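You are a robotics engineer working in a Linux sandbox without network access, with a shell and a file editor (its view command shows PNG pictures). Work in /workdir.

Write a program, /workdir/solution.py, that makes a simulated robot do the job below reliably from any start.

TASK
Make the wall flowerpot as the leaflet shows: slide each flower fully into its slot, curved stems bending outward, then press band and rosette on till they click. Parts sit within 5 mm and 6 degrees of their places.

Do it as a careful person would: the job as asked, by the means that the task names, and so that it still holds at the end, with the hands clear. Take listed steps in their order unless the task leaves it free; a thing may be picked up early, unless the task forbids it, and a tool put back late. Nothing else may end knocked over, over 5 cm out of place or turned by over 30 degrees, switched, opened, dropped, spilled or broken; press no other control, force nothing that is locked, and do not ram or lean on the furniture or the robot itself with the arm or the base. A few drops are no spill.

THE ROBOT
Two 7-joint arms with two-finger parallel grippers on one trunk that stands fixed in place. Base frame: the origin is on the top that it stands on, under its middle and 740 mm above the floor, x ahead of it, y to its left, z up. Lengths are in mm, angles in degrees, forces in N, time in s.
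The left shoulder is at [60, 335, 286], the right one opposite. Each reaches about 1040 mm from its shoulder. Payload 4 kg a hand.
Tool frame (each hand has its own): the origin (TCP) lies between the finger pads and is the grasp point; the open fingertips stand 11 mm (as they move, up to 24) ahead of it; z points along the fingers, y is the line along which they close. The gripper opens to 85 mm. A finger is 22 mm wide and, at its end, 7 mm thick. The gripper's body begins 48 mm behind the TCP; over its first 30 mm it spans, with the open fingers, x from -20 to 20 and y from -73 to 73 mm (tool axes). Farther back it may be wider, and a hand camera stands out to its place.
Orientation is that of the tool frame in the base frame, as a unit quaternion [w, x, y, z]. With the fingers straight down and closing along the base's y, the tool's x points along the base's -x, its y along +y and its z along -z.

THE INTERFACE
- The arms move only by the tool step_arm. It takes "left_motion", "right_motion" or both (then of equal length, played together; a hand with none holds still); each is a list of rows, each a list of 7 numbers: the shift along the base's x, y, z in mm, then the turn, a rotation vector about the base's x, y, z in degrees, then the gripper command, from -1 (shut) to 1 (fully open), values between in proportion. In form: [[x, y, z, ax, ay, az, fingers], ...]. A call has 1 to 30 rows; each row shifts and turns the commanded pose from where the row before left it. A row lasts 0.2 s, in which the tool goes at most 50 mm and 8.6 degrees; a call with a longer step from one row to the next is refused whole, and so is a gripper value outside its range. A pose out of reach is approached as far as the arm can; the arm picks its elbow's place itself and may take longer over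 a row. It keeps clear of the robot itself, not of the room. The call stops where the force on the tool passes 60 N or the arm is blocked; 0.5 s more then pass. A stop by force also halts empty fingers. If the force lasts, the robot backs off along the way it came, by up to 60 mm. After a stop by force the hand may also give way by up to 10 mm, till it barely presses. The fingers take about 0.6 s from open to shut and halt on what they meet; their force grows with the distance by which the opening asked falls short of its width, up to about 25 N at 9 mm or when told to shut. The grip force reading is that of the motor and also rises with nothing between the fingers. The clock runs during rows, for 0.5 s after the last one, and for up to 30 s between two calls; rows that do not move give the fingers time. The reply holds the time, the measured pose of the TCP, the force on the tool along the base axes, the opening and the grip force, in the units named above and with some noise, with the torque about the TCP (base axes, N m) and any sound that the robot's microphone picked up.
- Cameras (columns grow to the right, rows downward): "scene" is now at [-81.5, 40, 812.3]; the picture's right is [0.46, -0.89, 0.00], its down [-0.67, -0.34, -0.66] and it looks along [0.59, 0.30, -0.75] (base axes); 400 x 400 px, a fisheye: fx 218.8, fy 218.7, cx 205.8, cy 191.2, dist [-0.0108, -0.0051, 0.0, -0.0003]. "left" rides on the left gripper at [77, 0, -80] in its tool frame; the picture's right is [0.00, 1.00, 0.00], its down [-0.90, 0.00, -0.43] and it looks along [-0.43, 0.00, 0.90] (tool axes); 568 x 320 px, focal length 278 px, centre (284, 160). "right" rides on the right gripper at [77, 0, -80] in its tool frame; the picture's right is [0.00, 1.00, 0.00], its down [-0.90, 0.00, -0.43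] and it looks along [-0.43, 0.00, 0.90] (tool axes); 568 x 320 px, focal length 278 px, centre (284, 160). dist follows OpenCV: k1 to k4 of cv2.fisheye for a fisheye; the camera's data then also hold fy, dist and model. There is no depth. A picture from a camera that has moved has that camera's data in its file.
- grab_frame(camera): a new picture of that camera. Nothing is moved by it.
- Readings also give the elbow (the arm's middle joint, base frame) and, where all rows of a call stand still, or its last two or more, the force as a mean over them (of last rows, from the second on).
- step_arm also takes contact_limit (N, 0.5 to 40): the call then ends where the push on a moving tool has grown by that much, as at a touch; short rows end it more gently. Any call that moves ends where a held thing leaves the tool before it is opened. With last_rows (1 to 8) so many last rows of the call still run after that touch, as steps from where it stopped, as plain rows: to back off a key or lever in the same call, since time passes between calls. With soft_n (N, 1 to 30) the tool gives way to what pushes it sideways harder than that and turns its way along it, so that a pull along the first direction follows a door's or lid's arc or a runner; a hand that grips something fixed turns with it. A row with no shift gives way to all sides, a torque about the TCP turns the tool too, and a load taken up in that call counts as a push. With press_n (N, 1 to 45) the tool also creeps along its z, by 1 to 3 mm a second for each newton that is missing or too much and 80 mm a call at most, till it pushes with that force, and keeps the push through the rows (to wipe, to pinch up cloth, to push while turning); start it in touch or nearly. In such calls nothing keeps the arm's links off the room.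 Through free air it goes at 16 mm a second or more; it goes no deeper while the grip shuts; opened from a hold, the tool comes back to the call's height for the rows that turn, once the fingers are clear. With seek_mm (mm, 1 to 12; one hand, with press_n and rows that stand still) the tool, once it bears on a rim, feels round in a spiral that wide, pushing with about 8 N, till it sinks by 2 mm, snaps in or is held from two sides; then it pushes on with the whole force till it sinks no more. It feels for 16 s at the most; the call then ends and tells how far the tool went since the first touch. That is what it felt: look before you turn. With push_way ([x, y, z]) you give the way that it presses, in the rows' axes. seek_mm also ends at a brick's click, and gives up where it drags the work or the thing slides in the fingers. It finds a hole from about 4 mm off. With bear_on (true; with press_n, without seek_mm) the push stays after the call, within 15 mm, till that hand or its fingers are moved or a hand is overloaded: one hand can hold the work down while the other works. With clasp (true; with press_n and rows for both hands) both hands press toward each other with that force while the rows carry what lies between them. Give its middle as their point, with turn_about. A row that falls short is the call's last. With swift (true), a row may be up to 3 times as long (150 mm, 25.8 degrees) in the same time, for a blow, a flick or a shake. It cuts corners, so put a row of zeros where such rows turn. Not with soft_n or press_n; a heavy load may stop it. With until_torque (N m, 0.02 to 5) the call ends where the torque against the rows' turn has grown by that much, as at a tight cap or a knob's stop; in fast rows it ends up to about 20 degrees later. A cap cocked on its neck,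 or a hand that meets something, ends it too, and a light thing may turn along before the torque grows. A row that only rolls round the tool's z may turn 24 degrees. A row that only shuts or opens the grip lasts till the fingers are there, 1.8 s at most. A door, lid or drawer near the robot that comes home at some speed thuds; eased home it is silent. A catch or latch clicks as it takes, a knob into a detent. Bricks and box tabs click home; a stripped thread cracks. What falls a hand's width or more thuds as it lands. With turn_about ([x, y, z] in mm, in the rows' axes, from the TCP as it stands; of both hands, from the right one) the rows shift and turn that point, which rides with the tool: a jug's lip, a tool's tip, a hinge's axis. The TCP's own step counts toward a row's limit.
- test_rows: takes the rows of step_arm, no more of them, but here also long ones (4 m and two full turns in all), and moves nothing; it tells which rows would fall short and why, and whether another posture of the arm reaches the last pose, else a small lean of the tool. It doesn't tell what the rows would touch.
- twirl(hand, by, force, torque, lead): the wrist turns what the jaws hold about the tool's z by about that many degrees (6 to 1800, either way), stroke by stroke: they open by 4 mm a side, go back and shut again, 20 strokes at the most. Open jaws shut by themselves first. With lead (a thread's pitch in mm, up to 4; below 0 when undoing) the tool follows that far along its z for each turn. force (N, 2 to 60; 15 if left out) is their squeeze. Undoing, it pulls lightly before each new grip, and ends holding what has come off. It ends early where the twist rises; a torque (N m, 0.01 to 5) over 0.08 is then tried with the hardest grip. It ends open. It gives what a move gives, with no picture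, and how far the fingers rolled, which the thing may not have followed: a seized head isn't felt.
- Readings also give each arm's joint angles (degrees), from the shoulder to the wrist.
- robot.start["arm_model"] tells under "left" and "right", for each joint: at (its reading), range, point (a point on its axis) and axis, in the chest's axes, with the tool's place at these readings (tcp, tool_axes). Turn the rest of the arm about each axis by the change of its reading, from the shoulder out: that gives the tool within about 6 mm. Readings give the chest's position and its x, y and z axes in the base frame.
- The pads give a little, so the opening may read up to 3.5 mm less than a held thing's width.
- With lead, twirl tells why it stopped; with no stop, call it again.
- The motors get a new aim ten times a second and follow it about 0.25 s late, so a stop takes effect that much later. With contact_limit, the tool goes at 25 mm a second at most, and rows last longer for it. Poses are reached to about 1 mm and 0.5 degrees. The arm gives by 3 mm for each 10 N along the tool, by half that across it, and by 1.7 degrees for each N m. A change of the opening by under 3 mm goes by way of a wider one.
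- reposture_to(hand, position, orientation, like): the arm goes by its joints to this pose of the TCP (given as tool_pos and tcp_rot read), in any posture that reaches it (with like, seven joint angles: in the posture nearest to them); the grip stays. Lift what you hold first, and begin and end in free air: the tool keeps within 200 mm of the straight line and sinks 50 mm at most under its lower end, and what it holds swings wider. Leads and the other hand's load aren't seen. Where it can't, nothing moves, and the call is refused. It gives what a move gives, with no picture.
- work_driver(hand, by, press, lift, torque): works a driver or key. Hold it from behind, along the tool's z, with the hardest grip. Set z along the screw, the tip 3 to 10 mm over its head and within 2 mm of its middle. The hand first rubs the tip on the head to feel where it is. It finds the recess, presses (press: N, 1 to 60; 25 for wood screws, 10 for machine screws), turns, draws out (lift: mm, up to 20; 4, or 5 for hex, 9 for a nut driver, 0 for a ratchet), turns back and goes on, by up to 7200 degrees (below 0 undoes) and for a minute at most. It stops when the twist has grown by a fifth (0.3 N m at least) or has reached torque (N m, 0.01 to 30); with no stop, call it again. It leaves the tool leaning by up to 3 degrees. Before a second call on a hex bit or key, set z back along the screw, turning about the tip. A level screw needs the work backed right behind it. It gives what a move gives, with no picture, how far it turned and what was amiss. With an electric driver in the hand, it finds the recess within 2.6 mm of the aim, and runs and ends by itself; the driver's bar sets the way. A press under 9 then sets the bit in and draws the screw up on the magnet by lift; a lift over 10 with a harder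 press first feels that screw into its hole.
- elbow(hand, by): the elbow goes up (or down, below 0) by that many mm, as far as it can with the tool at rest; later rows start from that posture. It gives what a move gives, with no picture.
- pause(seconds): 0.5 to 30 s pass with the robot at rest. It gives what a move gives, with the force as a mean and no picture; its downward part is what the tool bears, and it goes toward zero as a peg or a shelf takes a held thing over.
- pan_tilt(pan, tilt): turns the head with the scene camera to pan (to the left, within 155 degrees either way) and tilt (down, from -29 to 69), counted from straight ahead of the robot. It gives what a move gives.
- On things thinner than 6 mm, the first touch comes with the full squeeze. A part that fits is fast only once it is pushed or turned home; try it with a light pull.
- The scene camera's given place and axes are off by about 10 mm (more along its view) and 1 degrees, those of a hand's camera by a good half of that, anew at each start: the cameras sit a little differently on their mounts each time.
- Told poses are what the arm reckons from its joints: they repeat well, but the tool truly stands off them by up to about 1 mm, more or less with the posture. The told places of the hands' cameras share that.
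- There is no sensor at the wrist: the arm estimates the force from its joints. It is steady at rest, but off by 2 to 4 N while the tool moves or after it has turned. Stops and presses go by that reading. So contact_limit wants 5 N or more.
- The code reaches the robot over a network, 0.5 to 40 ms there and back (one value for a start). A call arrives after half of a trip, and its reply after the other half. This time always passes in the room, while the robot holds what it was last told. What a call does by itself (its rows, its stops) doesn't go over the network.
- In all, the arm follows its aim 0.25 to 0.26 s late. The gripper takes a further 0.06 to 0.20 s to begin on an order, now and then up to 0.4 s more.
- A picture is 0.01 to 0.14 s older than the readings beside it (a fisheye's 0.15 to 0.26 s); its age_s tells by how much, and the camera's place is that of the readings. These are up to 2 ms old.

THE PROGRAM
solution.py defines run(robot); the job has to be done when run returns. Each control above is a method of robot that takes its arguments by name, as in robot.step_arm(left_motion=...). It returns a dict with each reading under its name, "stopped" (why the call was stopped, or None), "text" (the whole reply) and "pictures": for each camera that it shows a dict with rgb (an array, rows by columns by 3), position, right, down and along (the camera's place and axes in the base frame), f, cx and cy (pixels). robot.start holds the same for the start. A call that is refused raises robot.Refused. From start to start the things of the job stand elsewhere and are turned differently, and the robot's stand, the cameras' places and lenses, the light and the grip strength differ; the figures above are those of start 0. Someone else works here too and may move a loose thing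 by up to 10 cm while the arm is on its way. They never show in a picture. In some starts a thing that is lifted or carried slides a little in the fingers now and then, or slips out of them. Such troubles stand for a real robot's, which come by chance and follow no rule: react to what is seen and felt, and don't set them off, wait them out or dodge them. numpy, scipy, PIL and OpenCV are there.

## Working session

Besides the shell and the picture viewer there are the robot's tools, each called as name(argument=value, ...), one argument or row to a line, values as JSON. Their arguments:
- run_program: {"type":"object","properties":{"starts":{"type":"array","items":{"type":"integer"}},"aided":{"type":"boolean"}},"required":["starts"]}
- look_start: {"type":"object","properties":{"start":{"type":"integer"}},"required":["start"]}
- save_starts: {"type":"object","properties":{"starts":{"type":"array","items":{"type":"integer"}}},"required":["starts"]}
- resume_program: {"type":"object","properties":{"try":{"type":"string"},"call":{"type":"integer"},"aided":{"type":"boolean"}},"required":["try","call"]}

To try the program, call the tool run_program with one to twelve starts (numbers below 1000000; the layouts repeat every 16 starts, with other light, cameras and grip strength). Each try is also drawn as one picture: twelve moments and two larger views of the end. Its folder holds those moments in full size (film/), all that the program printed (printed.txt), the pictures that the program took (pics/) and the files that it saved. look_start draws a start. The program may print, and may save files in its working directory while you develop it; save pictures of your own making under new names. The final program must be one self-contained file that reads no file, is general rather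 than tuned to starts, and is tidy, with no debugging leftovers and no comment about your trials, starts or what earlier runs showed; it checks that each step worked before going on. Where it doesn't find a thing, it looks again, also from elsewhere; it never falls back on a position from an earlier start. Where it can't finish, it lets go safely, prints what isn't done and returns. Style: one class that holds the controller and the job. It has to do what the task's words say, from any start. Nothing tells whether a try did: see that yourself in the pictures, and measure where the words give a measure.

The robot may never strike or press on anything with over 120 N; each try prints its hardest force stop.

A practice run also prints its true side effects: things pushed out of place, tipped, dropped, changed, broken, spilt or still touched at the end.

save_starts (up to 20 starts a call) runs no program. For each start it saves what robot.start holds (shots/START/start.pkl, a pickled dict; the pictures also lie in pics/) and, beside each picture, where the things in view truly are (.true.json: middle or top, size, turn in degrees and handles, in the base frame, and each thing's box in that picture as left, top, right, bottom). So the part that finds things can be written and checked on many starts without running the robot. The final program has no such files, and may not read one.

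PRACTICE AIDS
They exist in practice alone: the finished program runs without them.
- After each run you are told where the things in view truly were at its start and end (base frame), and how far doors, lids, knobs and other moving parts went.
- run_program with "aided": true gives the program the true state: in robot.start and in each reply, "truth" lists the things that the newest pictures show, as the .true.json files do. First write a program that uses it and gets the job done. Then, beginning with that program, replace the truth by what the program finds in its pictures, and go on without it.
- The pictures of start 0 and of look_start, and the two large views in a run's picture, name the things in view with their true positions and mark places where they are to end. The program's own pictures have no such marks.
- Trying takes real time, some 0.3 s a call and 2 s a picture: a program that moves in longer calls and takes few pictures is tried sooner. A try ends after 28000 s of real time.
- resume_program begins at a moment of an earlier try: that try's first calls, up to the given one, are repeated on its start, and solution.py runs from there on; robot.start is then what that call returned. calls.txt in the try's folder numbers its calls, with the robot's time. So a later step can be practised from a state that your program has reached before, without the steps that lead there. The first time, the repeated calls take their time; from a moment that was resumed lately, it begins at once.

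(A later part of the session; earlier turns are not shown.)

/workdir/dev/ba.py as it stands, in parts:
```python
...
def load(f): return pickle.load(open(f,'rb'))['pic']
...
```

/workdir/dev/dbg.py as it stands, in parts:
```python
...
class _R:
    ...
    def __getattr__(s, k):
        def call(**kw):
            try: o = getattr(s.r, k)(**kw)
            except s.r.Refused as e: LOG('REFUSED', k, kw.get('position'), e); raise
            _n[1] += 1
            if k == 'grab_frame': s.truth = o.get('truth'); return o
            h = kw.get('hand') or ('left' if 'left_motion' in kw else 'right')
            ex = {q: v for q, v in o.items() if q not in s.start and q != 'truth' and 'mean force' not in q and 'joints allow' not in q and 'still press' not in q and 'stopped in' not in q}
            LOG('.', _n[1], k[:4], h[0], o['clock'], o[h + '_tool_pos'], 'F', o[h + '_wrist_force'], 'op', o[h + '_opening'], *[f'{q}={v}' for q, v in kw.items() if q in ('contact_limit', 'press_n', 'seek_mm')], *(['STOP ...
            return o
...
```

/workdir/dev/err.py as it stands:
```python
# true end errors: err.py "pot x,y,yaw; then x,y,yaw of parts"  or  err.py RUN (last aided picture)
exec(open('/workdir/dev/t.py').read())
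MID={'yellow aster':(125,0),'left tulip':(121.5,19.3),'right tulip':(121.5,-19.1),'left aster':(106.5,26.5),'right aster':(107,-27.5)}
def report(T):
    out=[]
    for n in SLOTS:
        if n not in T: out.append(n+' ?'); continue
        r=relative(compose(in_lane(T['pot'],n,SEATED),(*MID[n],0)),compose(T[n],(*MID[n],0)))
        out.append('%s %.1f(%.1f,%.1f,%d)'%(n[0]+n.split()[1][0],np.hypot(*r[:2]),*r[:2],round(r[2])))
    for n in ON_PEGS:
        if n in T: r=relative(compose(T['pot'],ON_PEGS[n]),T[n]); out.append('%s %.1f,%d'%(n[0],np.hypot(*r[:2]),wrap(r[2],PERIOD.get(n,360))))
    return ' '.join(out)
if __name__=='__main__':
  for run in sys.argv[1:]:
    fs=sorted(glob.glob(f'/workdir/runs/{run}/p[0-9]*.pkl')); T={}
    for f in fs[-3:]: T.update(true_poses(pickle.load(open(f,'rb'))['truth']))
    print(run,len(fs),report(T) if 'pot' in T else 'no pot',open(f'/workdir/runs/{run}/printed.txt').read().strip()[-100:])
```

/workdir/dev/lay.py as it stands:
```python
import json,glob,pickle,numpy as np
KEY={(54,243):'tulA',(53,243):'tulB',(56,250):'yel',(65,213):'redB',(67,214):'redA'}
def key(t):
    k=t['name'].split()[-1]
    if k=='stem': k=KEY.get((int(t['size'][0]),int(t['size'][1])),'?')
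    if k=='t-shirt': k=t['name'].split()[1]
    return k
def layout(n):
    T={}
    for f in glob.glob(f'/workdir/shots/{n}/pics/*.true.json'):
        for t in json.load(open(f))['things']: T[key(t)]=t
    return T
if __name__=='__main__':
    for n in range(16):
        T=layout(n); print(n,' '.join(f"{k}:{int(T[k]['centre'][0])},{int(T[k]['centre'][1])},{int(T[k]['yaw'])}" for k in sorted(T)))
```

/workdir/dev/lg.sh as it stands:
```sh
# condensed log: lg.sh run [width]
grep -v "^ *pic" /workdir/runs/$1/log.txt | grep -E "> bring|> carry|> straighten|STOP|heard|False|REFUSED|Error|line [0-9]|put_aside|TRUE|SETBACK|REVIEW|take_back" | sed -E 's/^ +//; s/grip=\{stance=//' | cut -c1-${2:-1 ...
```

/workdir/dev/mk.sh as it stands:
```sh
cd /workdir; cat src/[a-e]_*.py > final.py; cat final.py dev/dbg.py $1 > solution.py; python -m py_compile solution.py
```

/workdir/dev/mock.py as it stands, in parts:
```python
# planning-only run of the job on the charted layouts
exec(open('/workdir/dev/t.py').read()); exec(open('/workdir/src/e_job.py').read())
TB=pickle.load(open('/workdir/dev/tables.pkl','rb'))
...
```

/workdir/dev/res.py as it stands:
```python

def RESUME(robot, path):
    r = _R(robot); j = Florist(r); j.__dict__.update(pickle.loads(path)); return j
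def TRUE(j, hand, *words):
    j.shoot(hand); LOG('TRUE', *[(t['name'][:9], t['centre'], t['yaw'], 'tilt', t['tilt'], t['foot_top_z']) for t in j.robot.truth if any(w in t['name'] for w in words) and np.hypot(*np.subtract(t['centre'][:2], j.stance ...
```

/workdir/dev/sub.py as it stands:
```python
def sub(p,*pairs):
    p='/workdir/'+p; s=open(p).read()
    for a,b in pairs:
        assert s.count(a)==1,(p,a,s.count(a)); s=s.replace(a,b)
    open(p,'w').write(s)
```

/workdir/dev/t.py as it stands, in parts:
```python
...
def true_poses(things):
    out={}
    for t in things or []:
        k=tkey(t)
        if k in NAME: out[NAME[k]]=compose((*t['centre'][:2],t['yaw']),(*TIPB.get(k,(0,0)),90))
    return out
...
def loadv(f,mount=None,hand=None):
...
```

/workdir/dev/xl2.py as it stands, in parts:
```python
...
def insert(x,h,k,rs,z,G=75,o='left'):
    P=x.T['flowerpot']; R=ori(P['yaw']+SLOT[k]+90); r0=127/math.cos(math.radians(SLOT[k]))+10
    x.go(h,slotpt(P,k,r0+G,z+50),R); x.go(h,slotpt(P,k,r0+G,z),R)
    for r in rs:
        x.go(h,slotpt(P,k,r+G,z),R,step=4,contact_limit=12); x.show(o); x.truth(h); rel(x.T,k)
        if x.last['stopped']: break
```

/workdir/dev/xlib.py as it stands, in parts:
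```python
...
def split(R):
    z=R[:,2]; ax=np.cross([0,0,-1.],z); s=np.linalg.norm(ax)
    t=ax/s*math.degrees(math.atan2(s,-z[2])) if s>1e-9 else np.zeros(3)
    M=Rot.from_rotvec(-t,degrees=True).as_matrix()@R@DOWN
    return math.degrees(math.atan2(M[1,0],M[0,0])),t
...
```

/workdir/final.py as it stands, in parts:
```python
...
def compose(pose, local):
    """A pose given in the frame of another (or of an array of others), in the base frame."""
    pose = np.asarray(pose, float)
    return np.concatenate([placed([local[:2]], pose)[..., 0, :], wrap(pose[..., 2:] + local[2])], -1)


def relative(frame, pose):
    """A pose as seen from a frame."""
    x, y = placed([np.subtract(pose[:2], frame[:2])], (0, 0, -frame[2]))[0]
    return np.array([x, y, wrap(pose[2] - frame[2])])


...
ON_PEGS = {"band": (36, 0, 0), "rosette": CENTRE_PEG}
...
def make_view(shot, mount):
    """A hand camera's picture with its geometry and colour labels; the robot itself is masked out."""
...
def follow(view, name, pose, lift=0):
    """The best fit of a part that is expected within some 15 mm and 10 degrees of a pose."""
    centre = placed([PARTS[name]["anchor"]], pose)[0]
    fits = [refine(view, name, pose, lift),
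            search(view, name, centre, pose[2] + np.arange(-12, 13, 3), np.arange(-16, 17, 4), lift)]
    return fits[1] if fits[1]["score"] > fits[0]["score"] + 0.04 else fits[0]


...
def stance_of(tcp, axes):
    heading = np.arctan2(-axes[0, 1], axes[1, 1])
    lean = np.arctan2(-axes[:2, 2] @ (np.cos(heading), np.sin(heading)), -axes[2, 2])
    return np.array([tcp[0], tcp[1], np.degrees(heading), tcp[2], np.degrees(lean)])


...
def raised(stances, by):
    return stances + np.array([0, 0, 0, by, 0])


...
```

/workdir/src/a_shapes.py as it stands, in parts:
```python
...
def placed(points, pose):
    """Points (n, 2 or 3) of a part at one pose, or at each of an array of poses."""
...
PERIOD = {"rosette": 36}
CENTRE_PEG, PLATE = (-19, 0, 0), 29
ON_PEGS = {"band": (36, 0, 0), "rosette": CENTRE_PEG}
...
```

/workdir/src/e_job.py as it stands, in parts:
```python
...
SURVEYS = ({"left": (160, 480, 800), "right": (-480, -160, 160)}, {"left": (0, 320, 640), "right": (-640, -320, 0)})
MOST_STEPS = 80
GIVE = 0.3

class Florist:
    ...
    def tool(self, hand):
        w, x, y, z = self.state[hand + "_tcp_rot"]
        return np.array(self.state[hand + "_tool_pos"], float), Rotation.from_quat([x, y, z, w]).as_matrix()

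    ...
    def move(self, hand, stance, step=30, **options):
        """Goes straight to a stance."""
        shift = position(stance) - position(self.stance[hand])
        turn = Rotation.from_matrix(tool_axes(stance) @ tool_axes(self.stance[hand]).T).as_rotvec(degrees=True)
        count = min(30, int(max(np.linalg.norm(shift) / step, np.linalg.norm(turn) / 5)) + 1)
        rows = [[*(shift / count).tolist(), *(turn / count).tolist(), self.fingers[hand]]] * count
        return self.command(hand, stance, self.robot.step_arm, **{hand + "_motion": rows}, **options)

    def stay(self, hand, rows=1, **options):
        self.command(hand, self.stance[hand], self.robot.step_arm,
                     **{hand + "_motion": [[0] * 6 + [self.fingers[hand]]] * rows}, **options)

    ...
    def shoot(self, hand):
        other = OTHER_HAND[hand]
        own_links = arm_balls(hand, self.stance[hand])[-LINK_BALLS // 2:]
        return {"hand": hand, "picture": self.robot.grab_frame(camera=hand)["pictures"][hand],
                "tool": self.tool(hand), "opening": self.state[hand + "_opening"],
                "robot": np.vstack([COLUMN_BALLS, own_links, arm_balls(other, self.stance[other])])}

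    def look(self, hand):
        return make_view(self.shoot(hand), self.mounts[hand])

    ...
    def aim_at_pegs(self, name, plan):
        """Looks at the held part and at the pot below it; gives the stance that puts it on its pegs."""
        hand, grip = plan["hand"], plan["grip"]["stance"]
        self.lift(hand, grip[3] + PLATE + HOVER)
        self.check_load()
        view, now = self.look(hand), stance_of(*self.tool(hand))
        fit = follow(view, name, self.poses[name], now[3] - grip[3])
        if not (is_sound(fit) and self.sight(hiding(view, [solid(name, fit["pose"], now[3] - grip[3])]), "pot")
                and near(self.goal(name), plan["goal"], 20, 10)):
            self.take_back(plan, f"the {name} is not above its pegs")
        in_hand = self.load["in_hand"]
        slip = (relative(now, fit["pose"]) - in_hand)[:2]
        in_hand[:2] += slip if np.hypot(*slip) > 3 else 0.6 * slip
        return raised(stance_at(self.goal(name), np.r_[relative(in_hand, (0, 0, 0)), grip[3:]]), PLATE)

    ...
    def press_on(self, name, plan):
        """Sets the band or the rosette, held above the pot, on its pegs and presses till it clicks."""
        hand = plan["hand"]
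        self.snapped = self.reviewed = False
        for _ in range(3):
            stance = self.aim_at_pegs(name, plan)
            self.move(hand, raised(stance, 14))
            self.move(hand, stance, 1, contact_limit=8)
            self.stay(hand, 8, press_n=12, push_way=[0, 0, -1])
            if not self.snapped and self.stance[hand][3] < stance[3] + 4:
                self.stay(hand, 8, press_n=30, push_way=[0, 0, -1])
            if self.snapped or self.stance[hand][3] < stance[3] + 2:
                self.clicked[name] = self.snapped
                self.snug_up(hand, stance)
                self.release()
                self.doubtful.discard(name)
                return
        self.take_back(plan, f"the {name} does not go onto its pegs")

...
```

```bash
cd /workdir && cat dev/mkres.sh; echo ---; cat dev/e14.py; echo ---; ls runs/028_start22 | grep state | tr '\n' ' '; echo; ls runs/028_start26 | grep state | tr '\n' ' '; sed -n '510,516p;525,532p' runs/028_start22/calls.txt | cut -c1-150; grep -l seek_mm dev/*.py
```

```text
# usage: mkres.sh statefile script
cd /workdir; python - "$1" > /tmp/st.py <<'P'
import sys,zlib,base64
print("import zlib,base64\nSTATE=zlib.decompress(base64.b64decode(%r))"%base64.b64encode(zlib.compress(open(sys.argv[1],'rb').read())))
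P
sh dev/mk.sh "dev/res.py /tmp/st.py $2"
---
def run(robot):
  try:
    j=RESUME(robot,STATE); j.work()
  except Exception: LOG(traceback.format_exc())
---
state102.pkl state125.pkl state164.pkl state181.pkl state220.pkl state226.pkl state228.pkl state250.pkl state268.pkl state30.pkl state306.pkl state328.pkl state367.pkl state385.pkl state424.pkl state428.pkl state465.pkl state469.pkl state48.pkl state480.pkl state484.pkl state507.pkl state511.pkl state548.pkl state550.pkl state552.pkl state554.pkl state556.pkl state558.pkl state560.pkl state562.pkl state564.pkl state568.pkl state602.pkl state604.pkl state608.pkl state631.pkl state635.pkl state64.pkl state84.pkl 
state136.pkl state155.pkl state194.pkl state214.pkl state253.pkl state272.pkl state30.pkl state311.pkl state332.pkl state371.pkl state375.pkl state410.pkl state414.pkl state416.pkl state440.pkl state444.pkl state455.pkl state459.pkl state46.pkl state476.pkl state478.pkl state480.pkl state482.pkl state484.pkl state486.pkl state488.pkl state490.pkl state492.pkl state496.pkl state513.pkl state515.pkl state517.pkl state519.pkl state521.pkl state523.pkl state525.pkl state527.pkl state529.pkl state533.pkl state550.pkl state552.pkl state554.pkl state556.pkl state558.pkl state560.pkl state562.pkl state564.pkl state566.pkl state570.pkl state587.pkl state589.pkl state591.pkl state593.pkl state595.pkl state597.pkl state599.pkl state601.pkl state603.pkl state607.pkl state624.pkl state626.pkl state628.pkl state630.pkl state632.pkl state634.pkl state636.pkl state638.pkl state640.pkl state644.pkl state661.pkl state663.pkl state665.pkl state667.pkl state669.pkl state671.pkl state68.pkl state90.pkl state93.pkl state95.pkl state97.pkl 510 1013.3 s reposture_to
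511 1013.3 s grab_frame
512 1018.7 s reposture_to
513 1018.7 s grab_frame
514 1021.2 s reposture_to
515 1021.2 s grab_frame
516 1022.4 s step_arm
525 1037.0 s step_arm
526 1037.0 s grab_frame
527 1038.0 s step_arm
528 1040.7 s step_arm
529 1042.8 s step_arm
530 1043.7 s step_arm
531 1043.7 s grab_frame
532 1044.7 s step_arm
dev/dbg.py
```

```bash
cd /workdir && cat dev/sub.py && python - <<'E'
import sys; sys.path.insert(0,'/workdir/dev')
from sub import sub
sub('src/e_job.py',
("""        view, now = self.look(hand), stance_of(*self.tool(hand))
""","""        view, now = make_view(dict(self.shoot(hand), robot=[]), self.mounts[hand]), stance_of(*self.tool(hand))
"""),
("""            self.stay(hand, 8, press_n=12, push_way=[0, 0, -1])
            if not self.snapped and self.stance[hand][3] < stance[3] + 4:
""","""            self.stay(hand, 8, press_n=12, push_way=[0, 0, -1])
            if not self.snapped and self.stance[hand][3] >= stance[3] + 4:
                self.stay(hand, 8, press_n=12, push_way=[0, 0, -1], seek_mm=4)
            if not self.snapped and self.stance[hand][3] < stance[3] + 4:
"""))
E
sed -i "s/ex = {q: v for q, v in o.items() if/ex = {'text': o['text'][:500]} if 'seek_mm' in kw else {q: v for q, v in o.items() if/" dev/dbg.py; sh dev/mkres.sh runs/028_start22/state511.pkl dev/e14.py
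```

```text
def sub(p,*pairs):
    p='/workdir/'+p; s=open(p).read()
    for a,b in pairs:
        assert s.count(a)==1,(p,a,s.count(a)); s=s.replace(a,b)
    open(p,'w').write(s)
```

resume_program(
  try="028_start22",
  call=511,
  aided=true,
)

```text
start 22: the program ran to its end; ended at 1336 s after 167 calls; force stops 0; side effects: none; picture: runs/029_start22/film.png
truly, at the start (base frame, mm): slotted flowerpot middle [281.0, 504.0, 19.0], turned -4.0 degrees; aster stem middle [273.0, 637.0, 11.0], turned 98.0 degrees; tulip stem middle [158.0, 238.0, 11.0], turned -90.0 degrees; aster stem middle [151.0, 947.0, 11.0], turned 82.0 degrees; tulip stem middle [253.0, 834.0, 11.0], turned 96.0 degrees; aster stem middle [262.0, 342.0, 11.0], turned 85.0 degrees; scalloped rim band middle [240.0, 52.0, 6.0], turned -166.0 degrees; foam rosette middle [98.0, 553.0, 8.0], turned 134.0 degrees; leaflet middle [-67.0, 628.0, 133.0], turned 94.0 degrees; folded white t-shirt middle [251.0, -175.0, 30.0], turned 91.0 degrees; folded blue t-shirt middle [256.0, -169.0, 10.0], turned 89.0 degrees
truly, at the end (base frame, mm): slotted flowerpot middle [309.0, 260.0, 19.0], turned 149.0 degrees; aster stem middle [375.0, 142.0, 11.0], turned -179.0 degrees; tulip stem middle [312.0, 128.0, 11.0], turned 164.0 degrees; aster stem middle [242.0, 152.0, 11.0], turned 148.0 degrees; tulip stem middle [190.0, 202.0, 11.0], turned 133.0 degrees; aster stem middle [172.0, 265.0, 11.0], turned 116.0 degrees; scalloped rim band middle [292.0, 231.0, 35.0], turned 149.0 degrees; foam rosette middle [318.0, 275.0, 37.0], turned 4.0 degrees; leaflet middle [-67.0, 628.0, 133.0], turned 94.0 degrees; folded white t-shirt middle [251.0, -175.0, 30.0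], turned 91.0 degrees; folded blue t-shirt middle [256.0, -169.0, 10.0], turned 89.0 degrees
```

```bash
cd /workdir && sed -n '18,50p' runs/029_start22/log.txt | cut -c1-700; sh dev/lg.sh 029_start22 200
```

```text
      . 10 repo l 1026.80 [170.1, 449.8, 93.1] F [-0.7, -0.4, 1.2] op 38.90
      . 11 repo l 1028.80 [218.8, 390.0, 92.7] F [-0.5, 1.1, 0.1] op 38.90
      . 12 repo l 1030.60 [268.7, 330.6, 92.5] F [-1.3, 0.5, 0.4] op 38.90
      . 13 repo l 1032.50 [318.0, 270.1, 92.3] F [0.2, 0.4, 0.1] op 38.90
    < carry True
    > press_on rosette {hand=left grip={stance=[7.2 2.3 198.0 27.6 -20.0]} goal=[319.6 277.7 -120.5]}
      > aim_at_pegs rosette {hand=left grip={stance=[7.2 2.3 198.0 27.6 -20.0]} goal=[319.6 277.7 -120.5]}
        . 14 step l 1033.20 [317.4, 270.6, 116.6] F [0.4, -0.8, -0.8] op 38.90
        pic p002 left
        fit rosette {pose=[321.4 277.5 -120.5] score=0.77 seen=0.96 spread=0.19} moved [-0.7 1.6 0.0] lift 89.01
        fit pot {pose=[310.6 259.9 -121.1] score=0.90 seen=0.65 spread=0.21} moved [0.9 1.3 -0.6] lift 0.00
      < aim_at_pegs [317.3 269.1 76.9 56.6 -20.0]
      . 16 step l 1034.20 [317.7, 269.4, 70.6] F [-0.2, 0.0, -0.6] op 38.90
      . 17 step l 1036.80 [317.1, 269.0, 65.4] F [-0.5, -0.1, 1.5] op 38.90 contact_limit=8 STOP the force on the tool changed by as much as w
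      . 18 step l 1039.00 [317.3, 268.8, 65.1] F [-0.9, 0.8, 13.2] op 38.90 press_n=12
      . 19 step l 1055.70 [317.5, 269.6, 65.3] F [-1.7, 2.1, 9.3] op 38.90 press_n=12 seek_mm=4 {'text': 'clock: 1055.7\nleft_tool_pos: [317.5, 269.6, 65.3]\nleft_tcp_rot: [0.137, -0.614, 0.77, 0.109]\nleft_wrist_force: [-1.7, 2.1, 9.3]\nleft_mean force: [0.19, 0.51, 8.83]\nleft_torque: [-0.12, -0.06, 0.09]\nleft_opening: 38.9\nleft_grip_force: 35.8\nleft_joint angles: [62.9, 31.6, 37.7, 136.7, 1.7, 23.0, 72.7]\nleft_elbow: [168.1, 133.9, 642.0]\nright_tool_pos: [289.8, -689.9, 300.2]\nright_tcp_rot: [-0.001, 0.879, -0.476, 0.0]\nright_wrist_force: [-0.2, -0.4, -0.1]\nright_mean force: [-0.02, 0.08, -0.15]\nright'}
      > aim_at_pegs rosette {hand=left grip={stance=[7.2 2.3 198.0 27.6 -20.0]} goal=[319.6 277.7 -120.5]}
        . 20 step l 1056.60 [318.5, 269.3, 114.0] F [0.5, 0.3, 0.5] op 38.90
        pic p003 left
        fit rosette {pose=[322.2 276.0 -121.2] score=0.77 seen=0.94 spread=0.19} moved [-0.2 1.7 -0.4] lift 86.41
        fit pot {pose=[310.4 258.9 -121.2] score=0.90 seen=0.63 spread=0.21} moved [1.0 0.4 -0.1] lift 0.00
      < aim_at_pegs [316.8 268.3 76.8 56.6 -20.0]
      . 22 step l 1057.60 [318.1, 268.2, 68.5] F [-0.4, 0.4, 1.7] op 38.90
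      . 23 step l 1059.70 [317.5, 268.0, 65.4] F [0.6, -0.5, 1.5] op 38.90 contact_limit=8 STOP the force on the tool changed by as much as w
      . 24 step l 1061.80 [317.8, 267.5, 56.6] F [0.4, 1.1, 10.9] op 38.90 press_n=12 {'heard': 'snap'}
      > snug_up left [316.8 268.3 76.8 56.6 -20.0]
        . 25 step l 1062.70 [317.7, 267.4, 56.7] F [0.8, 0.3, 1.0] op 38.90
        . 26 step l 1064.00 [316.2, 267.4, 56.7] F [0.4, 0.0, -0.1] op 38.90 contact_limit=12
      . 27 step l 1065.10 [315.2, 266.8, 56.6] F [0.3, 0.3, -0.3] op 55.90
      . 28 step l 1066.30 [315.6, 267.2, 116.9] F [0.0, 0.2, -0.8] op 55.90
      . 29 step l 1067.40 [315.6, 267.1, 116.8] F [-0.1, -0.1, -0.5] op 84.80
> advance
  @call 29
> bring rosette
> carry rosette {hand=left [7.2 2.3 198.0 27.6 -20.0]} goal=[319.6 277.7 -120.5]}
. 17 step l 1036.80 [317.1, 269.0, 65.4] F [-0.5, -0.1, 1.5] op 38.90 contact_limit=8 STOP the force on the tool changed by as much as w
. 23 step l 1059.70 [317.5, 268.0, 65.4] F [0.6, -0.5, 1.5] op 38.90 contact_limit=8 STOP the force on the tool changed by as much as w
. 24 step l 1061.80 [317.8, 267.5, 56.6] F [0.4, 1.1, 10.9] op 38.90 press_n=12 {'heard': 'snap'}
REVIEW pot [310.5 261.4 -121.4] ya [5.4 -0.2 1.1]5.8 lt [6.6 -0.1 0.6]6.7 rt [5.7 0.9 0.4]6.0 la [5.6 1.0 -0.1]5.7 ra [5.3 0.2 0.7]5.5 band [0.1 0.3 0.7] rosette [1.4 0.1 -0.1]
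> bring yellow aster
. 41 step l 1107.50 [336.0, 305.8, 58.6] F [0.8, 0.6, 0.7] op 0.00 contact_limit=6 STOP the force on the tool changed by as much as w
> bring left tulip
. 67 step l 1144.30 [336.1, 305.6, 58.5] F [-0.4, -1.6, 0.8] op 0.00 contact_limit=6 STOP the force on the tool changed by as much as w
> bring right tulip
. 93 step l 1186.50 [334.1, 301.1, 61.9] F [0.9, 0.2, 0.8] op 0.00 contact_limit=6 STOP the force on the tool changed by as much as w
> bring left aster
. 119 step l 1238.20 [334.5, 299.8, 62.1] F [0.0, -1.3, -0.1] op 0.00 contact_limit=6 STOP the force on the tool changed by as much as w
> bring right aster
. 145 step l 1291.40 [336.9, 303.9, 58.7] F [1.1, -0.2, 0.5] op 0.00 contact_limit=6 STOP the force on the tool changed by as much as w
REVIEW pot [308.9 259.8 -121.5] ya [0.3 0.6 -0.7]0.9 lt [1.0 0.1 -0.0]1.0 rt [0.7 1.7 -0.1]1.9 la [0.5 1.0 0.5]2.1 ra [0.3 0.4 -0.5]0.7 band [-0.1 0.5 0.6] rosette [1.2 0.3 -0.9]
```

```bash
cd /workdir && python - <<'E'
import sys; sys.path.insert(0,'/workdir/dev')
from sub import sub
sub('src/e_job.py',
("""            if not self.snapped and self.stance[hand][3] >= stance[3] + 4:
                self.stay(hand, 8, press_n=12, push_way=[0, 0, -1], seek_mm=4)
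""",""))
E
cat > dev/aim.py <<'E'
exec(open('/workdir/dev/t.py').read())
import re
rows=[]
for f in sorted(glob.glob('/workdir/runs/'+(sys.argv[1] if len(sys.argv)>1 else '02[4-9]*')+'/log.txt')):
    t=open(f).read()
    for m in re.finditer(r'> aim_at_pegs (\w+) \{hand=(\w+) grip=\{stance=\[([^\]]*)\][^\n]*\n(?:[^\n]*step[^\n]*\n)* *pic (p\d+)[^\n]*\n[^\n]*\n[^\n]*\n *< aim_at_pegs \[([^\]]*)\]\n((?:[^\n]*step[^\n]*\n)*)',t):
        name=m[1]; d=pickle.load(open(f.replace('log.txt',m[4]+'.pkl'),'rb')); T=true_poses(d['truth'])
        if name not in T or 'pot' not in T: continue
        S=np.array(m[5].split(),float); now=stance_of(*d['shot']['tool']); g=np.array(m[3].split(),float)
        inh=relative(now,T[name]); pred=compose(S[:3],inh); peg=compose(T['pot'],ON_PEGS[name])
        miss=relative((*peg[:2],S[2]),pred)[:2]
        nom=relative(g,(0,0,0))
        v=loadv(f.replace('log.txt',m[4]+'.pkl'))
        fit=follow(v,name,d['poses'][name],now[3]-g[3]); 
        rows.append((name,g[4],f.split('/')[-2],m[2][0],miss,(inh-nom)[:2],(relative(now,fit['pose'])-inh)[:2],'snap' in m[6]))
for r in sorted(rows,key=lambda r:r[:3]): print(r[0][0],int(r[1]),r[2],r[3],'miss',r[4].round(1),'true-nominal',r[5].round(1),'fit-true',r[6].round(1),'ok' if r[7] else 'FAIL')
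E
python dev/aim.py | grep "^r"
```

```text
r -20 024_start2 r miss [ 1.1 -0.4] true-nominal [ 0.6 -0.3] fit-true [-0.9  0.7] ok
r -20 025_start6 l miss [ 2.5 -2.1] true-nominal [ 1.8 -0.3] fit-true [-0.5 -1.9] FAIL
r -20 025_start6 l miss [ 1.2 -1.6] true-nominal [1.4 0.2] fit-true [-0.1 -2.3] ok
r -20 026_start10 r miss [ 2.1 -0.1] true-nominal [-0.5 -0.8] fit-true [-1.6  0.2] ok
r -20 026_start9 l miss [-0.4 -0.1] true-nominal [-0.5 -0.3] fit-true [-0.  -1.1] ok
r -20 027_start12 r miss [ 2.  -0.4] true-nominal [0.9 0.1] fit-true [-1.7  0.6] FAIL
r -20 027_start12 r miss [ 3.  -0.6] true-nominal [1.5 0.4] fit-true [-1.7 -0.1] ok
r -20 027_start8 l miss [ 0.2 -2.1] true-nominal [-0.5 -0.4] fit-true [-0.4 -1.3] ok
r -20 028_start18 r miss [1.3 0.1] true-nominal [-0.1 -0.2] fit-true [-0.3 -1.4] FAIL
r -20 028_start18 r miss [-0.   0.9] true-nominal [-0.8 -0.7] fit-true [ 0.3 -0.7] ok
r -20 028_start22 l miss [ 2.4 -0.4] true-nominal [3.4 0.1] fit-true [-2.2 -1.9] FAIL
r -20 028_start22 l miss [ 1.7 -0.6] true-nominal [2.5 0.2] fit-true [-2.2 -1.8] FAIL
r -20 028_start22 l miss [1.7 0.1] true-nominal [2.4 0.7] fit-true [-2.  -2.4] FAIL
r -20 028_start22 l miss [1.5 0.1] true-nominal [2.5 0.5] fit-true [-2.  -2.5] FAIL
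r -20 028_start22 l miss [ 1.9 -0.4] true-nominal [2.4 0.5] fit-true [-2.7 -2.8] FAIL
r -20 028_start22 l miss [ 4.1 -0.9] true-nominal [ 2.4 -0.1] fit-true [-2.4 -2.3] FAIL
r -20 029_start22 l miss [3.2 0.5] true-nominal [2.9 0.7] fit-true [-2.9 -3. ] FAIL
r -20 029_start22 l miss [1.6 0.8] true-nominal [2.2 0.8] fit-true [-2.4 -2.8] ok
r 0 024_start0 l miss [ 0.6 -0.1] true-nominal [1.1 0.8] fit-true [-0.5  0.2] ok
r 0 024_start1 l miss [ 1.2 -0.2] true-nominal [-0.1 -1.5] fit-true [-1.5  1.2] ok
r 0 025_start3 l miss [0.9 1.4] true-nominal [ 0.3 -0.1] fit-true [0.5 0.6] FAIL
r 0 025_start3 l miss [0.4 0.7] true-nominal [ 0.8 -0.6] fit-true [0.1 1.2] ok
r 0 025_start4 r miss [0.3 0.3] true-nominal [0.8 0. ] fit-true [-1.  -0.2] ok
r 0 027_start15 l miss [-1.3  0.4] true-nominal [-1.1  0.2] fit-true [-0.7 -1.4] FAIL
r 0 027_start15 l miss [-0.7  0.4] true-nominal [-1.5 -0.2] fit-true [-0.6 -1.1] ok
r 0 028_start16 l miss [2.3 1. ] true-nominal [ 0.4 -0.5] fit-true [0.3 1.7] ok
r 0 028_start20 l miss [1.2 0.7] true-nominal [ 1.4 -0. ] fit-true [-1.2  1. ] ok
r 20 025_start5 l miss [0.3 1. ] true-nominal [1.3 0. ] fit-true [-1.7 -0. ] ok
r 20 026_start11 l miss [-0.4  0.5] true-nominal [-0.6  0.4] fit-true [ 0.6 -1.1] ok
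r 20 026_start7 l miss [0.3 0.8] true-nominal [1.6 0.4] fit-true [-1.4  0.5] ok
r 20 027_start13 l miss [-0.6  1.1] true-nominal [-0.3 -0.2] fit-true [-0.7  1. ] ok
r 20 027_start14 l miss [-0.7  0.9] true-nominal [-0.3  0.6] fit-true [-0.4 -1.9] ok
r 20 028_start22 r miss [-0.9  1.1] true-nominal [-0.8 -0.2] fit-true [0.  0.3] ok
r 20 028_start23 l miss [-0.1  0.6] true-nominal [ 1.3 -1. ] fit-true [0.6 3. ] ok
```

```bash
cd /workdir && cat > /tmp/r1.py <<'E'
exec(open('/workdir/dev/t.py').read())
R=[];B=[]
for run in sorted(glob.glob('/workdir/runs/02[4-9]*')):
    fs=sorted(glob.glob(run+'/p[0-9]*.pkl')); T={}
    for f in fs[-3:]: T.update(true_poses(pickle.load(open(f,'rb'))['truth']))
    if 'rosette' in T and 'pot' in T:
        r=relative(T['pot'],T['rosette']); 
        if abs(r[0]+19)<4 and abs(r[1])<4: R.append(r[:2]); B.append(relative(T['pot'],T['band'])[:2])
print(len(R),np.mean(R,0),np.std(R,0),np.mean(B,0),np.std(B,0))
E
python /tmp/r1.py; grep -h "REVIEW.*rosette" runs/02[4-9]*/log.txt | sed -E 's/.*(band.*)/\1/' | head -40
```

```text
22 [-18.07   0.07] [0.45 0.36] [35.99 -0.07] [0.34 0.38]
band [0.6 -0.3 0.1] rosette [1.8 -0.3 -0.4]
band [-1.0 -0.2 0.1] rosette [0.5 -0.2 -0.7]
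band [0.5 0.1 -0.1] rosette [1.7 0.2 11.0]
band [-0.9 0.3 -0.4] rosette [0.6 0.5 -0.8]
band [0.0 0.2 0.0] rosette [1.7 -0.0 -0.1]
band [-1.0 -0.1 0.2] rosette [0.4 -0.3 0.3]
band [-0.3 0.0 -0.0] rosette [1.1 -0.3 0.5]
band [0.2 -0.0 -0.0] rosette [1.7 0.0 0.6]
band [0.2 -0.1 0.0] rosette [1.6 -0.1 -0.3]
band [-0.1 -0.1 0.2] rosette [1.4 -0.1 -15.7]
band [-0.8 -0.1 -0.3] rosette [0.7 0.1 0.1]
band [-0.3 -0.2 0.3] rosette [1.4 -0.1 1.1]
band [-0.3 -0.2 0.2] rosette [1.5 -0.2 0.8]
band [-0.4 -0.1 -0.0] rosette [1.2 -0.1 -0.3]
band [0.1 0.1 -0.1] rosette [1.3 0.2 -0.4]
band [-0.2 -0.3 -0.3] rosette [1.3 -0.1 0.1]
band [-0.2 -0.3 0.3] rosette [1.2 -0.2 -0.3]
band [-0.2 -0.3 -0.1] rosette [1.4 -0.1 -0.4]
band [0.1 0.0 0.1] rosette [1.6 0.1 -1.5]
band [-0.1 -0.0 0.1] rosette [1.4 -0.0 -1.5]
band [-0.4 -0.2 -0.2] rosette [1.0 -0.2 -0.3]
band [-0.3 -0.1 -0.0] rosette [1.1 -0.2 -0.0]
band [-0.2 0.5 0.4] rosette [1.2 -0.0 0.1]
band [-0.5 -0.2 -0.0] rosette [1.1 -0.2 -0.7]
band [-0.4 -0.2 -0.2] rosette [1.3 -0.1 -0.6]
band [0.1 0.3 0.7] rosette [1.4 0.1 -0.1]
band [-0.1 0.5 0.6] rosette [1.2 0.3 -0.9]
```

```bash
cd /workdir && python - <<'E'
import sys; sys.path.insert(0,'/workdir/dev')
from sub import sub
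sub('src/a_shapes.py',("CENTRE_PEG, PLATE = (-19, 0, 0), 29","CENTRE_PEG, PLATE = (-18, 0, 0), 29"))
sub('src/e_job.py',
("""        for _ in range(3):
            stance = self.aim_at_pegs(name, plan)
            self.move(hand, raised(stance, 14))
""","""        for nudge in NUDGES:
            stance = self.aim_at_pegs(name, plan)
            stance[:2] = placed([nudge], stance[:3])[0]
            self.move(hand, raised(stance, 14))
"""),
("MOST_STEPS = 80\n","NUDGES = ((0, 0), (-1.5, 0), (1.5, 0), (-1, 1.8), (-1, -1.8), (-3, 0))\nMOST_STEPS = 120\n"))
E
grep -n "snug_up" -A8 src/e_job.py | head -30; for s in 18 20 22 16; do awk '/> snug_up/{c=4} c&&c--' runs/028_start$s/log.txt | cut -c1-130; grep REVIEW runs/028_start$s/log.txt | tail -4 | cut -c1-200; done
```

```text
445:    def snug_up(self, hand, stance):
446-        """By the part just pressed on, draws the pot against the flowers, so that no slack is left in the slots."""
447-        slack = np.clip(np.mean([self.offset(name)[0] for name in SLOTS]) + 1, 0, 4)
448-        shift = placed([(slack, 0)], (0, 0, self.poses["pot"][2]))[0]
449-        eased = raised(self.stance[hand], GIVE * max(self.state[hand + "_wrist_force"][2], 0))
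450-        self.move(hand, eased, 2)
451-        self.move(hand, np.r_[stance[:2] + shift, eased[2:]], 0.7, contact_limit=12)
452-
453-    def press_on(self, name, plan):
--
467:                self.snug_up(hand, stance)
468-                self.release()
469-                self.doubtful.discard(name)
470-                return
471-        self.take_back(plan, f"the {name} does not go onto its pegs")
472-
473-    # ------------------------------------------------------------ the steps
474-
475-    def planned(self, planner, *arguments):
      > snug_up left [184.7 189.1 -105.5 57.7 20.0]
        . 430 step l 892.20 [184.5, 188.6, 57.9] F [0.3, 0.2, 0.4] op 25.90
        . 431 step l 893.40 [186.7, 189.6, 58.0] F [0.0, 0.1, -0.6] op 25.90 contact_limit=12
      . 432 step l 894.50 [186.7, 189.6, 58.0] F [0.0, 0.0, -1.0] op 44.00
      > snug_up right [142.5 206.1 146.1 56.6 -20.0]
        . 461 step r 961.10 [142.6, 205.6, 56.2] F [1.9, 0.7, 5.7] op 38.90
        . 462 step r 961.90 [142.6, 205.6, 56.2] F [-0.7, -0.7, 6.1] op 38.90 contact_limit=12
      . 463 step r 963.50 [142.6, 205.5, 56.2] F [-1.0, -0.6, 0.2] op 55.90
  REVIEW pot [154.1 205.0 -15.5] ya [1.2 -0.5 -0.1]1.4 lt [0.7 -0.4 -0.6]1.9 rt [-0.3 1.4 -0.4]1.4 la [0.4 -0.6 0.9]1.4 ra [-1.1 1.0 -1.1]1.2
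  REVIEW pot [155.2 204.2 -15.2] ya [-0.0 -0.0 -0.6]1.2 lt [-0.1 -0.3 -0.9]2.1 rt [-0.7 1.1 -0.7]1.1 la [-0.7 0.2 0.5]1.3 ra [-1.1 0.7 -1.4]2.3 band [0.1 -0.2 -0.1]
  REVIEW pot [152.8 204.8 -14.8] ya [2.4 -0.2 -0.7]3.0 lt [2.2 -0.3 -1.4]3.9 rt [0.9 1.0 -0.7]1.4 la [2.0 -0.6 0.1]2.1 ra [-0.0 1.5 -1.5]1.8 band [0.1 0.0 0.1] rosette [1.6 0.1 -1.5]
  REVIEW pot [152.2 203.6 -15.1] ya [1.4 0.5 0.3]1.8 lt [1.3 -0.3 0.6]1.6 rt [1.1 0.9 -0.2]1.4 la [2.2 1.2 -0.0]2.5 ra [-0.2 0.9 -0.8]0.9 band [-0.1 -0.0 0.1] rosette [1.4 -0.0 -1.5]
      > snug_up left [298.3 50.1 -157.0 55.4 0.0]
        . 391 step l 809.10 [299.0, 49.6, 55.2] F [0.0, -0.1, 4.8] op 26.00
        . 392 step l 810.60 [298.1, 50.9, 55.3] F [0.9, -1.4, 4.3] op 26.00 contact_limit=12
      . 393 step l 812.00 [298.1, 51.0, 55.2] F [0.0, -0.1, 0.0] op 43.60
      > snug_up left [318.0 2.8 131.0 54.2 0.0]
        . 418 step l 874.60 [318.2, 2.6, 54.2] F [-0.6, 1.9, 5.1] op 38.80
        . 419 step l 875.70 [317.7, 3.2, 54.2] F [1.2, -1.0, 4.5] op 38.80 contact_limit=12
      . 420 step l 877.20 [317.6, 3.4, 54.3] F [0.4, -0.5, -0.2] op 56.00
  REVIEW pot [310.7 18.4 113.2] ya [1.5 0.3 0.0]1.5 lt [1.8 0.3 -0.4]1.9 rt [0.9 -0.2 0.2]1.0 la [1.0 0.2 0.6]1.7 ra [0.9 0.4 -1.3]2.5
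  REVIEW pot [310.4 19.6 113.1] ya [0.4 0.1 0.2]0.7 lt [0.9 0.1 -0.1]0.9 rt [0.6 -0.2 0.2]0.6 la [0.3 -0.6 1.2]1.9 ra [0.3 0.5 -1.4]2.4 band [-0.2 -0.3 -0.2]
  REVIEW pot [308.9 20.4 113.0] ya [-0.6 -0.4 0.2]0.4 lt [0.2 -0.3 -0.0]0.4 rt [0.1 -0.7 0.1]0.7 la [0.0 -0.4 1.2]2.1 ra [-0.0 0.3 -1.5]2.7 band [-0.4 -0.2 -0.2] rosette [1.0 -0.2 -0.3]
  REVIEW pot [309.1 20.2 112.4] ya [0.0 -0.4 0.8]1.4 lt [0.5 -0.6 0.7]1.0 rt [0.8 -0.6 0.7]1.2 la [-0.0 -0.6 1.5]2.5 ra [0.1 -1.0 1.0]1.1 band [-0.3 -0.1 -0.0] rosette [1.1 -0.2 -0.0]
      > snug_up left [294.0 232.6 149.3 55.4 0.0]
        . 503 step l 991.60 [294.0, 232.6, 55.3] F [0.9, 0.3, 1.3] op 25.90
        . 504 step l 992.90 [292.6, 231.4, 55.8] F [-0.3, 0.3, -0.1] op 25.90 contact_limit=12
      . 505 step l 993.80 [292.6, 231.5, 55.7] F [-0.4, 0.2, -0.4] op 44.00
      > snug_up right [310.5 275.3 -174.7 56.6 20.0]
        . 627 step r 1223.40 [310.8, 276.1, 56.6] F [-0.7, -0.8, 7.0] op 38.90
        . 628 step r 1224.90 [310.4, 274.6, 56.6] F [1.0, 1.9, 5.8] op 38.90 contact_limit=12
      . 629 step r 1226.50 [310.3, 274.4, 56.5] F [-0.6, 1.1, 0.0] op 55.90
  REVIEW pot [310.0 261.3 -120.5] ya [0.6 -0.2 0.4]0.8 lt [1.4 -0.1 0.1]1.4 rt [1.0 0.8 -0.1]1.3 la [1.2 0.3 0.1]1.3 ra [0.5 0.4 -0.7]1.1 band [0.2 0.3 -0.1]
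  REVIEW pot [310.3 260.9 -120.9] ya [0.2 -0.6 0.8]1.0 lt [1.1 -0.3 0.4]1.2 rt [0.9 0.5 0.3]1.4 la [0.9 0.1 0.5]1.5 ra [0.8 0.2 -0.3]1.0 band [0.1 0.4 0.2]
  REVIEW pot [310.3 260.9 -121.0] ya [0.6 -0.5 0.8]1.3 lt [1.4 -0.4 0.5]1.5 rt [1.3 0.5 0.4]1.8 la [0.8 0.3 0.5]1.6 ra [1.1 0.4 -0.3]1.2 band [0.2 0.3 0.3]
  REVIEW pot [309.2 259.9 -121.4] ya [0.3 -0.5 0.8]1.2 lt [0.9 -0.7 0.7]1.3 rt [1.5 0.6 0.4]2.0 la [0.3 0.5 0.6]1.8 ra [1.8 0.5 -0.3]1.8 band [-0.2 0.5 0.4] rosette [1.2 -0.0 0.1]
      > snug_up left [297.4 554.5 -155.5 55.4 0.0]
        . 462 step l 952.00 [297.4, 554.7, 55.4] F [-0.9, 0.4, 4.1] op 26.10
        . 463 step l 953.30 [296.4, 556.1, 55.3] F [0.3, -1.2, 3.4] op 26.10 contact_limit=12
      . 464 step l 954.50 [296.6, 556.4, 54.3] F [-1.1, -0.7, -0.4] op 44.10
      > snug_up left [316.7 510.1 132.6 54.2 0.0]
        . 489 step l 1008.00 [317.1, 510.0, 53.8] F [-0.5, 0.6, 3.5] op 38.70
        . 490 step l 1009.10 [316.7, 510.9, 53.8] F [1.1, -0.9, 2.5] op 38.70 contact_limit=12
      . 491 step l 1010.20 [315.6, 510.9, 52.1] F [1.2, -0.2, -1.2] op 56.10
  REVIEW pot [309.6 523.7 114.9] ya [2.3 0.2 -0.2]2.3 lt [1.7 -0.7 0.2]1.9 rt [1.6 0.5 0.6]2.3 la [2.5 -1.1 0.6]2.7 ra [1.4 -0.8 1.0]1.9
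  REVIEW pot [309.9 523.8 114.8] ya [2.4 0.5 -0.1]2.4 lt [1.7 -0.7 0.4]1.9 rt [1.4 0.2 0.9]2.5 la [1.2 -1.3 0.6]1.8 ra [1.1 -0.7 1.1]2.0
  REVIEW pot [308.9 526.3 114.6] ya [0.2 0.0 0.3]0.6 lt [0.7 -1.2 1.0]1.3 rt [0.5 -0.3 0.9]1.7 la [0.3 -0.8 1.1]1.5 ra [0.3 -1.2 1.0]1.3 band [-0.3 -0.2 0.2]
  REVIEW pot [307.3 526.7 114.7] ya [0.4 -0.3 -0.0]0.5 lt [0.9 -1.4 0.9]1.6 rt [0.5 -0.2 0.4]0.8 la [0.6 -1.4 1.2]1.6 ra [0.1 -0.9 0.3]0.9 band [-0.2 -0.3 -0.1] rosette [1.4 -0.1 -0.4]
```

```bash
cd /workdir && sh dev/mk.sh && cat > dev/sum.sh <<'E'
# one-line summaries: sum.sh runprefix
cd /workdir; for r in runs/$1*; do b=$(basename $r); python dev/err.py $b | cut -c1-175; echo "     straighten $(grep -c '> straighten' $r/log.txt) aims $(grep -c '> aim_at' $r/log.txt) aside $(grep -c '> put_aside' $r/log.txt) refused $(grep -c REFUSED $r/log.txt) $(grep -o "SETBACK.*" $r/log.txt | sed -E "s/SETBACK InterruptedError//" | uniq -c | tr -s ' \n' ' ')"; done
E
```

```text
(no output)
```

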